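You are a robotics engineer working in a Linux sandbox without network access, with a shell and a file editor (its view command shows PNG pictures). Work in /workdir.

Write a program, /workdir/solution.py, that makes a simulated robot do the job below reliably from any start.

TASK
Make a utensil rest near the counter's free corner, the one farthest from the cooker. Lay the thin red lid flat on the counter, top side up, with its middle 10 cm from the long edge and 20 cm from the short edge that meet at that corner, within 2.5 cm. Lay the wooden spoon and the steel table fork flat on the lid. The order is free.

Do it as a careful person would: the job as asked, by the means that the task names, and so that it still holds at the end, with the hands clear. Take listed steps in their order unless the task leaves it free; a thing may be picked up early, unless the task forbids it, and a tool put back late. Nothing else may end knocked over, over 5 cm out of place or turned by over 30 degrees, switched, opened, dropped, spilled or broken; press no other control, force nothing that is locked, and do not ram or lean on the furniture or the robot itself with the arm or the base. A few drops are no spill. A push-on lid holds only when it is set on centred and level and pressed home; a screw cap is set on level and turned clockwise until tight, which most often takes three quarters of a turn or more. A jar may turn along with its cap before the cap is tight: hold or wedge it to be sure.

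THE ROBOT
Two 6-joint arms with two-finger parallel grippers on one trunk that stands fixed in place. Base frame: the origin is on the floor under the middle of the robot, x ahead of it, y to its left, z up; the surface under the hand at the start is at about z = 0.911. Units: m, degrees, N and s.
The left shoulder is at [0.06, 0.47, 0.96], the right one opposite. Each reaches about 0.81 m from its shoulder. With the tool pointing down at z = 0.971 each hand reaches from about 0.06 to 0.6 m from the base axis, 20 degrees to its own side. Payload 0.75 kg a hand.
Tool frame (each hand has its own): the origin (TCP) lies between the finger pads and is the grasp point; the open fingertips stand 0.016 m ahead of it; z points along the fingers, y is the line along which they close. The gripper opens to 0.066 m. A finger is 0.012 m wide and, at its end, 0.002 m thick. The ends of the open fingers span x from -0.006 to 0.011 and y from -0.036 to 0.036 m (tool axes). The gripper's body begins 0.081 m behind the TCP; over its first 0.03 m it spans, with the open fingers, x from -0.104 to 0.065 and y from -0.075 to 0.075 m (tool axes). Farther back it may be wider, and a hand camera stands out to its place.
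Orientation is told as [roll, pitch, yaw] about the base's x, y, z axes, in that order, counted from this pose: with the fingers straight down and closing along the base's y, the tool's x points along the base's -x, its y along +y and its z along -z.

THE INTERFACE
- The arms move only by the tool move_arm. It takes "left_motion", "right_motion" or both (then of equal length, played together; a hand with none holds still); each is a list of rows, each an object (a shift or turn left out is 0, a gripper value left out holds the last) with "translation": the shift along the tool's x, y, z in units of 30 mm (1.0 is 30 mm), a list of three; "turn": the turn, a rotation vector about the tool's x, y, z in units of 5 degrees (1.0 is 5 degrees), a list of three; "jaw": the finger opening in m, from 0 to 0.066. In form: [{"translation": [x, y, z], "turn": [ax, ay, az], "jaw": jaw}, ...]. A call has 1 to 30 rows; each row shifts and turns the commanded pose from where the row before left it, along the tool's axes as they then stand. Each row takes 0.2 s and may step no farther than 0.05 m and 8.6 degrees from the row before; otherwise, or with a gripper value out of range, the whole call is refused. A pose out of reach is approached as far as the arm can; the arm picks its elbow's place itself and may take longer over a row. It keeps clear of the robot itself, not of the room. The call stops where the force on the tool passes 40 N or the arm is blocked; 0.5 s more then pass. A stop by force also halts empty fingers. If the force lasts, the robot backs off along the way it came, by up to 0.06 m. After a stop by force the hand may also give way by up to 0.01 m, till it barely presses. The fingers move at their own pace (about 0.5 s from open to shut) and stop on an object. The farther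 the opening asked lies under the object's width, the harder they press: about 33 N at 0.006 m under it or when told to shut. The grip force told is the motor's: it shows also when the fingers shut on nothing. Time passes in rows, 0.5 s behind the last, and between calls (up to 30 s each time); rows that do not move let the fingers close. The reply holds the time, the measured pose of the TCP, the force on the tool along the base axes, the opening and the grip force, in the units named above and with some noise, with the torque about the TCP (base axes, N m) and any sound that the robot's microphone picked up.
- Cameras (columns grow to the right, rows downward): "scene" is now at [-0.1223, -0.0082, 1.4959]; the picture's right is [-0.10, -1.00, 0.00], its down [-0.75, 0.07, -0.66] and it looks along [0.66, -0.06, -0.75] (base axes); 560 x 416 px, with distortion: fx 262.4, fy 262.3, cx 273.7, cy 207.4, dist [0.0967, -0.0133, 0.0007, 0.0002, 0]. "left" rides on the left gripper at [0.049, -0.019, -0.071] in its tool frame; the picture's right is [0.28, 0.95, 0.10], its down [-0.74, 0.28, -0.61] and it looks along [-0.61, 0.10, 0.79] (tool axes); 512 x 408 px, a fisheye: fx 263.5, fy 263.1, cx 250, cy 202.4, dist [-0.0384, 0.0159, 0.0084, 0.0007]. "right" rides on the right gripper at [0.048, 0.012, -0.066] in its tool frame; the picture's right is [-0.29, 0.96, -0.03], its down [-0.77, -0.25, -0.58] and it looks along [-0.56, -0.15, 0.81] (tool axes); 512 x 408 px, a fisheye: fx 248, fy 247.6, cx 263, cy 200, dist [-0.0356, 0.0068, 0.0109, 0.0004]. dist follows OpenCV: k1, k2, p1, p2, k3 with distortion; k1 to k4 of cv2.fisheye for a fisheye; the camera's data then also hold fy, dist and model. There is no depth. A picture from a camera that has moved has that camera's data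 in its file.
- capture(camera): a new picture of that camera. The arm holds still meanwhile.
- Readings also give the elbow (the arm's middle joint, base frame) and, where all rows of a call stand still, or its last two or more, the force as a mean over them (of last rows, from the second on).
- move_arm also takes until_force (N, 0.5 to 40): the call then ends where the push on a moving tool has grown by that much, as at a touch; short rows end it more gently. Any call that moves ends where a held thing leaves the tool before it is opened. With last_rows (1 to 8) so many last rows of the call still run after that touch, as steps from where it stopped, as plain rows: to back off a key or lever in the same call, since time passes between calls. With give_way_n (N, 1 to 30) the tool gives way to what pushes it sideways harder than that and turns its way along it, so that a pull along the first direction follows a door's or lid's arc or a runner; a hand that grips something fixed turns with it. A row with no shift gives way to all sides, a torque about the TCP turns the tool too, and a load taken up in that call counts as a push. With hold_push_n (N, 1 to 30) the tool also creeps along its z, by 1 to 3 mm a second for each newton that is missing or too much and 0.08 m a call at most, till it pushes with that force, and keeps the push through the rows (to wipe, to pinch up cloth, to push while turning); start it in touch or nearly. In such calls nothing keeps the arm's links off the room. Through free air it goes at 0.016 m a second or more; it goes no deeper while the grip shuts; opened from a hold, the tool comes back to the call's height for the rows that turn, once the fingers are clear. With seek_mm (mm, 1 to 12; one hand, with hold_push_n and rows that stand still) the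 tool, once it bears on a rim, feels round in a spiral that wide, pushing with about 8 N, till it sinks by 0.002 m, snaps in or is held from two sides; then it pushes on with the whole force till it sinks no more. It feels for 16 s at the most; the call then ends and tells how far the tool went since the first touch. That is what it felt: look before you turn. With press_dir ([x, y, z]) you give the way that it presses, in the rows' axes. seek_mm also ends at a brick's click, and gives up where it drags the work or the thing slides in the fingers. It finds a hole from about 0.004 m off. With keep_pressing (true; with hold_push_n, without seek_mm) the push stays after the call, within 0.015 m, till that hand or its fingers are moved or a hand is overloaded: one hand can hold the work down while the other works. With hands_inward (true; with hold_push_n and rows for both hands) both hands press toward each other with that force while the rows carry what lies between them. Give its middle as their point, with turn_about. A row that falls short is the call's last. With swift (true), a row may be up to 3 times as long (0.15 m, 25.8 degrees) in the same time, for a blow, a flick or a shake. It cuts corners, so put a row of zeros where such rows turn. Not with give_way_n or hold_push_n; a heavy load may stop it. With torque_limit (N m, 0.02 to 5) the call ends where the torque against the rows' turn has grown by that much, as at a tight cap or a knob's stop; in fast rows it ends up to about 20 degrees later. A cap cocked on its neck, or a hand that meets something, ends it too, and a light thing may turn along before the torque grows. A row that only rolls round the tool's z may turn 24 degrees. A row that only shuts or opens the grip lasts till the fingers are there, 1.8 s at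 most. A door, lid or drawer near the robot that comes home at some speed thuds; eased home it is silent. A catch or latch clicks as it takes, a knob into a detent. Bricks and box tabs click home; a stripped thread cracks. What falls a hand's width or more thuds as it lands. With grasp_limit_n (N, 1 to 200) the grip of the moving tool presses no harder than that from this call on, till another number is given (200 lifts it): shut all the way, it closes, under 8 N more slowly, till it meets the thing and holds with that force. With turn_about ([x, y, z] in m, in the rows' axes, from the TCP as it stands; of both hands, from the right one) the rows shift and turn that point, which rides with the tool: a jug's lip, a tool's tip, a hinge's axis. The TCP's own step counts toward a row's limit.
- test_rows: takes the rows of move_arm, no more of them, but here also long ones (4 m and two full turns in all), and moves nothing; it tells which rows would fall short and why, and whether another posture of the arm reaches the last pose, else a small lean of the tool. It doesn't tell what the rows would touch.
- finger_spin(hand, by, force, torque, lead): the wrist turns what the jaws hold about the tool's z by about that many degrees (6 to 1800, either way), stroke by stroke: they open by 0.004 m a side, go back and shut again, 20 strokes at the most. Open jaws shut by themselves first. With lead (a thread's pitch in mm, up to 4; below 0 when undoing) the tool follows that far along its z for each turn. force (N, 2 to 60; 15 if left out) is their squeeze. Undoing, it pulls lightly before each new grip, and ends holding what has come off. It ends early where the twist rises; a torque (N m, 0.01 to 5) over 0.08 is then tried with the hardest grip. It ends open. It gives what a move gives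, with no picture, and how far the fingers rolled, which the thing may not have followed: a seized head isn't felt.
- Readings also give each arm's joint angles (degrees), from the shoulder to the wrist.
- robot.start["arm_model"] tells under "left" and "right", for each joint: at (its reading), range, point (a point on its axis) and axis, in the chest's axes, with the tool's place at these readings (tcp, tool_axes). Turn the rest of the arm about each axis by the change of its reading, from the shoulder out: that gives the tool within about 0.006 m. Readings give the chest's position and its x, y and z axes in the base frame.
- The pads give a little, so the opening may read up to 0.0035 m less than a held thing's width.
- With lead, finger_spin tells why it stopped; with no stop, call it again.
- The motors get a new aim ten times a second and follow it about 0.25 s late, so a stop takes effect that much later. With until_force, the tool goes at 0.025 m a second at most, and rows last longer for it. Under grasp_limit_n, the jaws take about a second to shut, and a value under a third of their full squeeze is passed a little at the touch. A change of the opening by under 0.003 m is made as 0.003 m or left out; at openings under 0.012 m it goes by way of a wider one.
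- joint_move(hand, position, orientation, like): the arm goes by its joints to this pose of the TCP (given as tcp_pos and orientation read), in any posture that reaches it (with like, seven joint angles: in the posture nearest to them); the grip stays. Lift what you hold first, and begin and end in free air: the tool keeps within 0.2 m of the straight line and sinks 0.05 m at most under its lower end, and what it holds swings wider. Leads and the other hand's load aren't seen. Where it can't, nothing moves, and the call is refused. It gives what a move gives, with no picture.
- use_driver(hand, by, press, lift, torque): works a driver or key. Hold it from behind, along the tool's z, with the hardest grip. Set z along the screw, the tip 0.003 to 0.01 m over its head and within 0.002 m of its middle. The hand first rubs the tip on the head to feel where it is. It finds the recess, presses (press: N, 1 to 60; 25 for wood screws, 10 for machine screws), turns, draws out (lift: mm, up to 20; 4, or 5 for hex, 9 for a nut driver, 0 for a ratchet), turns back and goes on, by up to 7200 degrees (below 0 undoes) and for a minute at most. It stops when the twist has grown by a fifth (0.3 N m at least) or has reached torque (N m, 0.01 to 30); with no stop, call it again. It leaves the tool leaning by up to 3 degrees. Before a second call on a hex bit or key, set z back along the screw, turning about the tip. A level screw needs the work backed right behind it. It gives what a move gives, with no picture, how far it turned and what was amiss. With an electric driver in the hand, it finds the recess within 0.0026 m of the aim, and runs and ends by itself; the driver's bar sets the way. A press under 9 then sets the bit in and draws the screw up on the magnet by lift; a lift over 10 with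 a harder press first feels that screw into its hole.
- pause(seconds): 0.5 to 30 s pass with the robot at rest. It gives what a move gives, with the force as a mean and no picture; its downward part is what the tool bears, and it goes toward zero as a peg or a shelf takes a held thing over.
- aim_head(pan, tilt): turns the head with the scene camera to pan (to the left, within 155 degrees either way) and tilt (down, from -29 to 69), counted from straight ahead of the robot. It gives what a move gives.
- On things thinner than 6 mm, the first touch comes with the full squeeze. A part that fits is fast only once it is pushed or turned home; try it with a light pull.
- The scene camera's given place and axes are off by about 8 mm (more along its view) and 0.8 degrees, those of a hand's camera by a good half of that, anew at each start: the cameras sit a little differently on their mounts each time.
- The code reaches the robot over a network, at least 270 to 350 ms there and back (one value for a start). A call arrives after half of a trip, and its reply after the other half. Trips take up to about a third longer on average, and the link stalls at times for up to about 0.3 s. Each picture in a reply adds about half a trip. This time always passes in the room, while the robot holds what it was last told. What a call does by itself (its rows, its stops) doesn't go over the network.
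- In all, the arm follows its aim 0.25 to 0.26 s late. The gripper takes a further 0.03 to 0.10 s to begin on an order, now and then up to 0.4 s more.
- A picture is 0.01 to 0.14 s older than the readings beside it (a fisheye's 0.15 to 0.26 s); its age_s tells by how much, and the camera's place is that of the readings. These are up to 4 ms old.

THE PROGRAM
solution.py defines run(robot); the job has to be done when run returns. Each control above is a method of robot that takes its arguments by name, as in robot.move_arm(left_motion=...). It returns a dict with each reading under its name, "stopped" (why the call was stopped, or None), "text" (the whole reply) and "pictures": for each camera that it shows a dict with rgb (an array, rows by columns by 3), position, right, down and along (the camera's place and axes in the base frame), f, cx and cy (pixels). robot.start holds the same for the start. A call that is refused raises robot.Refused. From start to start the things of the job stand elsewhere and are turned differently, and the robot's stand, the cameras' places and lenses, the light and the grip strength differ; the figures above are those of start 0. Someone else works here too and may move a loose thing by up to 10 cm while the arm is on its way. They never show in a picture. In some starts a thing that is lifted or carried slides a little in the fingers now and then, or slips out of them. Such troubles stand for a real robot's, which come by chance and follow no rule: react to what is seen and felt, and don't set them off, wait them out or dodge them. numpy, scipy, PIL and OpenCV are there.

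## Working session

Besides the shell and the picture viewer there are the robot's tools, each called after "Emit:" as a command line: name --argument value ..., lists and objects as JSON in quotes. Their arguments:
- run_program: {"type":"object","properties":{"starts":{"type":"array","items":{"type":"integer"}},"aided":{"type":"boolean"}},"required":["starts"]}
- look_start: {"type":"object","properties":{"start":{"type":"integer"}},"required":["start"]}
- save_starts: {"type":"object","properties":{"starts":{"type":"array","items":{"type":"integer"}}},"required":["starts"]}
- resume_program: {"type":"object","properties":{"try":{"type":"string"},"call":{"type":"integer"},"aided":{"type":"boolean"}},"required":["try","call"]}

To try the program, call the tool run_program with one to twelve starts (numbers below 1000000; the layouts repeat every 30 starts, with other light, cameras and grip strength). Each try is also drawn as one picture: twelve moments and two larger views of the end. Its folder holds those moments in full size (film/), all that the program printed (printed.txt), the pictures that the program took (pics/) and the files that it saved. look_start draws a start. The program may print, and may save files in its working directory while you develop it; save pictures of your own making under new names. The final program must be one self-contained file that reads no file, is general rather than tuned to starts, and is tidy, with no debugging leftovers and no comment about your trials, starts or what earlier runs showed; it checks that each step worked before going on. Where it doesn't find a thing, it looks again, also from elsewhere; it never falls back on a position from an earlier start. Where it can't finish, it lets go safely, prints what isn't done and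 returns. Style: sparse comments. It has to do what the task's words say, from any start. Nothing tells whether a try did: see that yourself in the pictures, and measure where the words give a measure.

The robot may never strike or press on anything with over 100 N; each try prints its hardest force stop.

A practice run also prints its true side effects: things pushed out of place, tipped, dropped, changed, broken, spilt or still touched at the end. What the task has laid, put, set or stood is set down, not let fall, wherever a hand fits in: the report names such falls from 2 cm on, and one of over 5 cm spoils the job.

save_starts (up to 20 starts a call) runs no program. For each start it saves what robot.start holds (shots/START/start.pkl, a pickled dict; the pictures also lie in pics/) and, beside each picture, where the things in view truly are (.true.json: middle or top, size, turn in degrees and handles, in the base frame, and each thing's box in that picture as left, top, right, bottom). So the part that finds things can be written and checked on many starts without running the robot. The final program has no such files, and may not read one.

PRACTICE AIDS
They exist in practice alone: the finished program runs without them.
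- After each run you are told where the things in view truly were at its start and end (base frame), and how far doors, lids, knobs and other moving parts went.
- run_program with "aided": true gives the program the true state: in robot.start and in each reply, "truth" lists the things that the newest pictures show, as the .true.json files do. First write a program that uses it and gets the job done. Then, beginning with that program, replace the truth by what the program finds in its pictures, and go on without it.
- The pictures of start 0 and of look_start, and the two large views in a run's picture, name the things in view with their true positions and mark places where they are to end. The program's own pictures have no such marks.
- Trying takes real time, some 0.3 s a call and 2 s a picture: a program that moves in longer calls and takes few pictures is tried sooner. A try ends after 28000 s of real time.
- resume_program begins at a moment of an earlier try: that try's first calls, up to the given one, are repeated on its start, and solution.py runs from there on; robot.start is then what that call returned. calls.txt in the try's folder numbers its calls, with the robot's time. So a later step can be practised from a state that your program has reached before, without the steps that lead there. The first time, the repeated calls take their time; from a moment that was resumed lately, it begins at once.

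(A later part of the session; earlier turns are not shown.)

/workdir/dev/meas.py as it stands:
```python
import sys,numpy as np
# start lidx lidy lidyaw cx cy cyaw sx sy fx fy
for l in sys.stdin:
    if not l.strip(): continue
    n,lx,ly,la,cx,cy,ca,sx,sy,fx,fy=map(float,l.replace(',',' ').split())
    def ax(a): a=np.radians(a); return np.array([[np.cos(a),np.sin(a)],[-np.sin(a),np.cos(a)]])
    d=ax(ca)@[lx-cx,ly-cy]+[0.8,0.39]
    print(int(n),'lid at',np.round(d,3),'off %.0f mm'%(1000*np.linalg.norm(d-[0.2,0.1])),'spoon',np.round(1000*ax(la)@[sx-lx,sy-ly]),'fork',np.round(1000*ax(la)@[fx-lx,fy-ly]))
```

Emit:
run_program --starts '[1057,1058,1059,1060,1061,1062,1063,1064,1065,1066,1067,1068]' --aided false

```text
start 1057: the program ran to its end; ended at 355 s after 143 calls; force stops 0; side effects: none; picture: runs/049_start1057/film.png
truly, at the start (base frame, m): lid middle [0.454, -0.137, 0.922], turned -141.0 degrees; laminate counter top [0.697, -0.417, 0.904], turned -88.0 degrees; wooden spoon middle [0.53, 0.03, 0.912], turned -180.0 degrees; fork middle [0.602, 0.233, 0.914], turned -101.0 degrees
truly, at the end (base frame, m): lid middle [0.394, 0.174, 0.922], turned -89.0 degrees; laminate counter top [0.697, -0.417, 0.904], turned -88.0 degrees; wooden spoon middle [0.417, 0.134, 0.937], turned 91.0 degrees; fork middle [0.378, 0.204, 0.938], turned -90.0 degrees
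truly, parts that move: pepper mill head turns from 0 (shut) to 360 (open) degrees: 0 at the start, 0 to 0 on the way, 0 at the end; citrus press lever turns from 143 (shut) to 0 (open) degrees: -0 at the start, -0 to -0 on the way, -0 at the end
the spoon has moved
The spoon and the fork lie on the lid near the corner.

start 1058: the program ran to its end; ended at 362 s after 125 calls; force stops 0; side effects: none; picture: runs/049_start1058/film.png
truly, at the start (base frame, m): lid middle [0.396, -0.36, 0.923], turned -89.0 degrees; laminate counter top [0.693, -0.546, 0.905], turned -91.0 degrees; wooden spoon middle [0.613, -0.124, 0.912], turned -52.0 degrees; fork middle [0.669, 0.089, 0.916], turned -30.0 degrees
truly, at the end (base frame, m): lid middle [0.417, 0.058, 0.923], turned -93.0 degrees; laminate counter top [0.693, -0.546, 0.905], turned -91.0 degrees; wooden spoon middle [0.428, 0.021, 0.938], turned 86.0 degrees; fork middle [0.397, 0.088, 0.939], turned -94.0 degrees
truly, parts that move: pepper mill head turns from 0 (shut) to 360 (open) degrees: 0 at the start, 0 to 0 on the way, 0 at the end
the fork has moved
The spoon and the fork lie on the lid near the corner.

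start 1059: the program ran to its end; ended at 425 s after 175 calls; force stops 0; side effects: none; picture: runs/049_start1059/film.png
truly, at the start (base frame, m): lid middle [0.434, -0.25, 0.93], turned -69.0 degrees; laminate counter top [0.718, -0.358, 0.911], turned -90.0 degrees; wooden spoon middle [0.564, -0.016, 0.919], turned -92.0 degrees; fork middle [0.726, 0.194, 0.923], turned 28.0 degrees
truly, at the end (base frame, m): lid middle [0.433, 0.238, 0.93], turned -92.0 degrees; laminate counter top [0.718, -0.358, 0.911], turned -90.0 degrees; wooden spoon middle [0.454, 0.269, 0.945], turned -92.0 degrees; fork middle [0.412, 0.208, 0.946], turned 88.0 degrees
truly, parts that move: pepper mill head turns from 0 (shut) to 360 (open) degrees: 0 at the start, 0 to 0 on the way, 0 at the end
the right arm stopped: stopped in row 14 (right hand): the held thing left the tool; the commanded pose is now the measured one
the left arm stopped: stopped in row 7 (left hand): the held thing left the tool; the commanded pose is now the measured one
the left arm stopped: stopped in row 11 (left hand): the held thing left the tool; the commanded pose is now the measured one
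the left arm stopped: stopped in row 1 (left hand): the held thing left the tool; the commanded pose is now the measured one
The spoon and the fork lie on the lid near the corner.

start 1060: the program ran to its end; ended at 274 s after 106 calls; force stops 0; side effects: none; picture: runs/049_start1060/film.png
truly, at the start (base frame, m): lid middle [0.41, -0.423, 0.923], turned -86.0 degrees; laminate counter top [0.717, -0.528, 0.905], turned -83.0 degrees; wooden spoon middle [0.553, -0.177, 0.913], turned -105.0 degrees; fork middle [0.667, -0.206, 0.916], turned -131.0 degrees
truly, at the end (base frame, m): lid middle [0.358, 0.033, 0.923], turned -83.0 degrees; laminate counter top [0.717, -0.528, 0.905], turned -83.0 degrees; wooden spoon middle [0.374, 0.073, 0.939], turned -83.0 degrees; fork middle [0.338, 0.049, 0.94], turned -83.0 degrees
truly, parts that move: pepper mill head turns from 0 (shut) to 360 (open) degrees: 0 at the start, 0 to 0 on the way, 0 at the end; citrus press lever turns from 143 (shut) to 0 (open) degrees: -0 at the start, -0 to -0 on the way, -0 at the end
the right arm stopped: stopped in row 10 (right hand): the held thing left the tool; the commanded pose is now the measured one
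The spoon and the fork lie on the lid near the corner.

start 1061: the program ran to its end; ended at 383 s after 150 calls; force stops 0; side effects: none; picture: runs/049_start1061/film.png
truly, at the start (base frame, m): lid middle [0.436, -0.337, 0.927], turned -27.0 degrees; laminate counter top [0.736, -0.527, 0.909], turned -84.0 degrees; wooden spoon middle [0.612, -0.237, 0.917], turned 169.0 degrees; fork middle [0.542, 0.06, 0.919], turned 116.0 degrees
truly, at the end (base frame, m): lid middle [0.39, 0.037, 0.927], turned -87.0 degrees; laminate counter top [0.736, -0.527, 0.909], turned -84.0 degrees; wooden spoon middle [0.406, 0.081, 0.942], turned -87.0 degrees; fork middle [0.375, 0.021, 0.944], turned 90.0 degrees
truly, parts that move: pepper mill head turns from 0 (shut) to 360 (open) degrees: 0 at the start, 0 to 0 on the way, 0 at the end
the right arm stopped: stopped in row 12 (right hand): the held thing left the tool; the commanded pose is now the measured one
the left arm stopped: stopped in row 1 (left hand): the held thing left the tool; the commanded pose is now the measured one
the right arm stopped: stopped in row 9 (right hand): the held thing left the tool; the commanded pose is now the measured one
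The spoon and the fork lie on the lid near the corner.

start 1062: the program ran to its end; ended at 298 s after 126 calls; force stops 0; side effects: none; picture: runs/049_start1062/film.png
truly, at the start (base frame, m): lid middle [0.348, -0.108, 0.93], turned -90.0 degrees; wooden spoon middle [0.57, 0.012, 0.92], turned -13.0 degrees; fork middle [0.602, 0.308, 0.923], turned 138.0 degrees
truly, at the end (base frame, m): lid middle [0.414, 0.194, 0.93], turned -93.0 degrees; laminate counter top [0.663, -0.423, 0.912], turned -94.0 degrees; wooden spoon middle [0.436, 0.236, 0.946], turned -93.0 degrees; fork middle [0.393, 0.173, 0.947], turned 88.0 degrees
truly, parts that move: pepper mill head turns from 0 (shut) to 360 (open) degrees: 0 at the start, 0 to 0 on the way, 0 at the end; citrus press lever turns from 143 (shut) to 0 (open) degrees: -0 at the start, -0 to -0 on the way, -0 at the end
the left arm stopped: stopped in row 1 (left hand): the held thing left the tool; the commanded pose is now the measured one
the left arm stopped: stopped in row 8 (left hand): the held thing left the tool; the commanded pose is now the measured one
The spoon and the fork lie on the lid near the corner.

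start 1063: the program ran to its end; ended at 186 s after 84 calls; force stops 0; side effects: none; picture: runs/049_start1063/film.png
truly, at the start (base frame, m): lid middle [0.338, -0.08, 0.93], turned -91.0 degrees; laminate counter top [0.678, -0.385, 0.911], turned -91.0 degrees; wooden spoon middle [0.607, 0.281, 0.919], turned -41.0 degrees; fork middle [0.496, 0.167, 0.922], turned 96.0 degrees; pepper mill head middle [0.545, -0.427, 1.054], turned to 0.0 degrees (shut 0.0, open 360.0); salt shaker middle [0.514, -0.494, 0.955], turned -78.0 degrees; pepper mill middle [0.545, -0.427, 0.971], turned -118.0 degrees; potato masher middle [0.554, -0.191, 0.941], turned 127.0 degrees
truly, at the end (base frame, m): lid middle [0.405, 0.212, 0.93], turned -94.0 degrees; wooden spoon middle [0.424, 0.249, 0.945], turned -94.0 degrees; fork middle [0.384, 0.188, 0.946], turned 84.0 degrees
truly, parts that move: pepper mill head turns from 0 (shut) to 360 (open) degrees: 0 at the start, 0 to 0 on the way, 0 at the end
the fork has moved
The spoon and the fork lie on the lid near the corner.

start 1064: the program ran to its end; ended at 210 s after 89 calls; force stops 0; side effects: none; picture: runs/049_start1064/film.png
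truly, at the start (base frame, m): lid middle [0.378, 0.073, 0.93], turned -91.0 degrees; laminate counter top [0.647, -0.14, 0.911], turned -95.0 degrees; wooden spoon middle [0.513, 0.134, 0.919], turned 93.0 degrees; fork middle [0.655, 0.347, 0.922], turned -3.0 degrees; pepper mill head middle [0.498, -0.258, 1.054], turned to 0.0 degrees (shut 0.0, open 360.0); pepper mill middle [0.498, -0.258, 0.971], turned -84.0 degrees; salt shaker middle [0.588, -0.354, 0.955], turned -127.0 degrees; peeled avocado half middle [0.673, -0.568, 0.931]
truly, at the end (base frame, m): lid middle [0.412, 0.481, 0.93], turned -96.0 degrees; laminate counter top [0.647, -0.14, 0.911], turned -95.0 degrees; wooden spoon middle [0.43, 0.442, 0.945], turned 85.0 degrees; fork middle [0.392, 0.461, 0.947], turned 85.0 degrees
truly, parts that move: pepper mill head turns from 0 (shut) to 360 (open) degrees: 0 at the start, 0 to 0 on the way, 0 at the end
the left arm stopped: stopped in row 6 (left hand): the held thing left the tool; the commanded pose is now the measured one
The spoon and the fork lie on the lid near the corner.

start 1065: the program ran to its end; ended at 349 s after 136 calls; force stops 0; side effects: none; picture: runs/049_start1065/film.png
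truly, at the start (base frame, m): lid middle [0.413, -0.25, 0.926], turned -46.0 degrees; laminate counter top [0.701, -0.381, 0.907], turned -90.0 degrees; wooden spoon middle [0.558, -0.092, 0.915], turned -8.0 degrees; fork middle [0.486, 0.066, 0.918], turned -170.0 degrees
truly, at the end (base frame, m): lid middle [0.417, 0.22, 0.926], turned -92.0 degrees; laminate counter top [0.701, -0.381, 0.907], turned -90.0 degrees; wooden spoon middle [0.437, 0.184, 0.941], turned 88.0 degrees; fork middle [0.399, 0.246, 0.942], turned -93.0 degrees
truly, parts that move: pepper mill head turns from 0 (shut) to 360 (open) degrees: 0 at the start, 0 to 0 on the way, 0 at the end
The spoon and the fork lie on the lid near the corner.

start 1066: the program ran to its end; ended at 290 s after 105 calls; force stops 0; side effects: none; picture: runs/049_start1066/film.png
truly, at the start (base frame, m): lid middle [0.363, -0.24, 0.919], turned -63.0 degrees; wooden spoon middle [0.567, -0.158, 0.908], turned -10.0 degrees; fork middle [0.584, 0.114, 0.912], turned -36.0 degrees; potato masher middle [0.594, -0.366, 0.93], turned 98.0 degrees; pepper mill head middle [0.54, -0.511, 1.043], turned to 0.0 degrees (shut 0.0, open 360.0); pepper mill middle [0.54, -0.511, 0.96], turned -127.0 degrees
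truly, at the end (base frame, m): lid middle [0.368, 0.162, 0.919], turned -91.0 degrees; laminate counter top [0.637, -0.439, 0.9], turned -92.0 degrees; wooden spoon middle [0.387, 0.12, 0.934], turned 89.0 degrees; fork middle [0.352, 0.195, 0.935], turned -93.0 degrees
truly, parts that move: pepper mill head turns from 0 (shut) to 360 (open) degrees: 0 at the start, 0 to 0 on the way, 0 at the end
The spoon and the fork lie on the lid near the corner.

start 1067: the program ran to its end; ended at 296 s after 117 calls; force stops 0; side effects: none; picture: runs/049_start1067/film.png
truly, at the start (base frame, m): lid middle [0.363, -0.014, 0.925], turned -94.0 degrees; wooden spoon middle [0.605, 0.103, 0.915], turned 149.0 degrees; fork middle [0.711, 0.352, 0.918], turned 55.0 degrees; potato masher middle [0.563, -0.18, 0.937], turned 84.0 degrees; pepper mill head middle [0.486, -0.333, 1.05], turned to 0.0 degrees (shut 0.0, open 360.0); pepper mill middle [0.486, -0.333, 0.966], turned -119.0 degrees
truly, at the end (base frame, m): lid middle [0.407, 0.293, 0.925], turned -90.0 degrees; laminate counter top [0.66, -0.321, 0.907], turned -93.0 degrees; wooden spoon middle [0.423, 0.33, 0.94], turned -89.0 degrees; fork middle [0.387, 0.266, 0.942], turned 87.0 degrees
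truly, parts that move: pepper mill head turns from 0 (shut) to 360 (open) degrees: 0 at the start, 0 to 0 on the way, 0 at the end
The spoon and the fork lie on the lid near the corner.

start 1068: the program ran to its end; ended at 307 s after 125 calls; force stops 0; side effects: none; picture: runs/049_start1068/film.png
truly, at the start (base frame, m): lid middle [0.451, -0.189, 0.937], turned -85.0 degrees; laminate counter top [0.755, -0.355, 0.918], turned -84.0 degrees; wooden spoon middle [0.519, 0.029, 0.926], turned 176.0 degrees; fork middle [0.565, 0.168, 0.928], turned 16.0 degrees; salt shaker middle [0.65, -0.5, 0.962], turned -75.0 degrees; pepper mill head middle [0.734, -0.462, 1.061], turned to 0.0 degrees (shut 0.0, open 360.0)
truly, at the end (base frame, m): lid middle [0.403, 0.208, 0.937], turned -85.0 degrees; laminate counter top [0.755, -0.355, 0.918], turned -84.0 degrees; wooden spoon middle [0.416, 0.246, 0.952], turned -87.0 degrees; fork middle [0.381, 0.187, 0.953], turned 94.0 degrees
truly, parts that move: pepper mill head turns from 0 (shut) to 360 (open) degrees: 0 at the start, 0 to 0 on the way, 0 at the end
the left arm stopped: stopped in row 4 (left hand): the held thing left the tool; the commanded pose is now the measured one
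The spoon and the fork lie on the lid near the corner.
```

```bash
cd /workdir && python3 dev/meas.py <<'E'
1057 0.394 0.174 -89 0.697 -0.417 -88 0.417 0.134 0.378 0.204
1058 0.417 0.058 -93 0.693 -0.546 -91 0.428 0.021 0.397 0.088
1059 0.433 0.238 -92 0.718 -0.358 -90 0.454 0.269 0.412 0.208
1060 0.358 0.033 -83 0.717 -0.528 -83 0.374 0.073 0.338 0.049
1061 0.39 0.037 -87 0.736 -0.527 -84 0.406 0.081 0.375 0.021
1062 0.414 0.194 -93 0.663 -0.423 -94 0.436 0.236 0.393 0.173
1063 0.405 0.212 -94 0.678 -0.385 -91 0.424 0.249 0.384 0.188
1064 0.412 0.481 -96 0.647 -0.14 -95 0.43 0.442 0.392 0.461
1065 0.417 0.22 -92 0.701 -0.381 -90 0.437 0.184 0.399 0.246
1066 0.368 0.162 -91 0.637 -0.439 -92 0.387 0.12 0.352 0.195
1067 0.407 0.293 -90 0.66 -0.321 -93 0.423 0.33 0.387 0.266
1068 0.403 0.208 -85 0.755 -0.355 -84 0.416 0.246 0.381 0.187
E
grep -c "left the tool" runs/049*/printed.txt | tr '\n' ' ' | sed 's/runs\/049_start//g; s/\/printed.txt//g'; cmp solution.py dev/final_v1.py && echo same
python3 - <<'E'
import glob,cv2,numpy as np
ims=[]
for r in sorted(glob.glob('/workdir/runs/049_*')):
    f=sorted(glob.glob(r+'/pics/*.png'))[-1]; im=cv2.imread(f)[0:300]; im=cv2.resize(im,(384,225),interpolation=cv2.INTER_AREA); cv2.putText(im,r[-4:],(5,15),0,0.5,(0,255,0)); ims.append(im)
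cv2.imwrite('/workdir/v/a.png',np.vstack([np.hstack(ims[i:i+4]) for i in range(0,12,4)]))
E
```

```text
1057 lid at [0.199 0.108] off 8 mm spoon [40. 22.] fork [-30. -15.]
1058 lid at [0.201 0.104] off 4 mm spoon [36. 13.] fork [-29. -22.]
1059 lid at [0.204 0.105] off 6 mm spoon [-32.  20.] fork [ 31. -20.]
1060 lid at [0.199 0.102] off 2 mm spoon [-38.  21.] fork [-18. -18.]
1061 lid at [0.203 0.105] off 6 mm spoon [-43.  18.] fork [ 15. -16.]
1062 lid at [0.202 0.099] off 2 mm spoon [-43.  20.] fork [ 22. -20.]
1063 lid at [0.208 0.107] off 10 mm spoon [-38.  16.] fork [ 25. -19.]
1064 lid at [0.202 0.102] off 3 mm spoon [37. 22.] fork [ 22. -18.]
1065 lid at [0.199 0.106] off 6 mm spoon [35. 21.] fork [-25. -19.]
1066 lid at [0.209 0.1  ] off 9 mm spoon [42. 20.] fork [-33. -17.]
1067 lid at [0.2   0.105] off 5 mm spoon [-37.  16.] fork [ 27. -20.]
1068 lid at [0.203 0.099] off 4 mm spoon [-37.  16.] fork [ 19. -24.]
1057:0 1058:0 1059:4 1060:1 1061:3 1062:2 1063:0 1064:1 1065:0 1066:0 1067:0 1068:1 same
```

View /workdir/v/a.png

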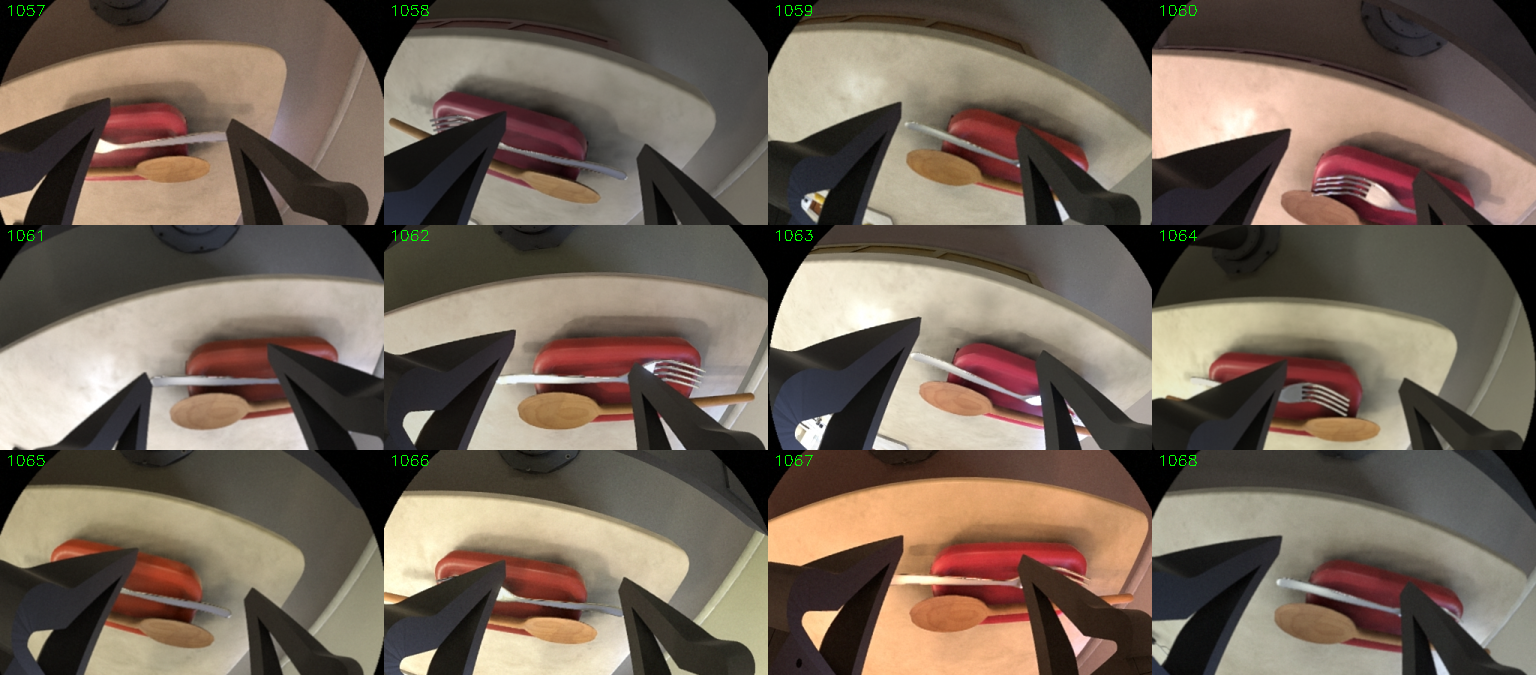

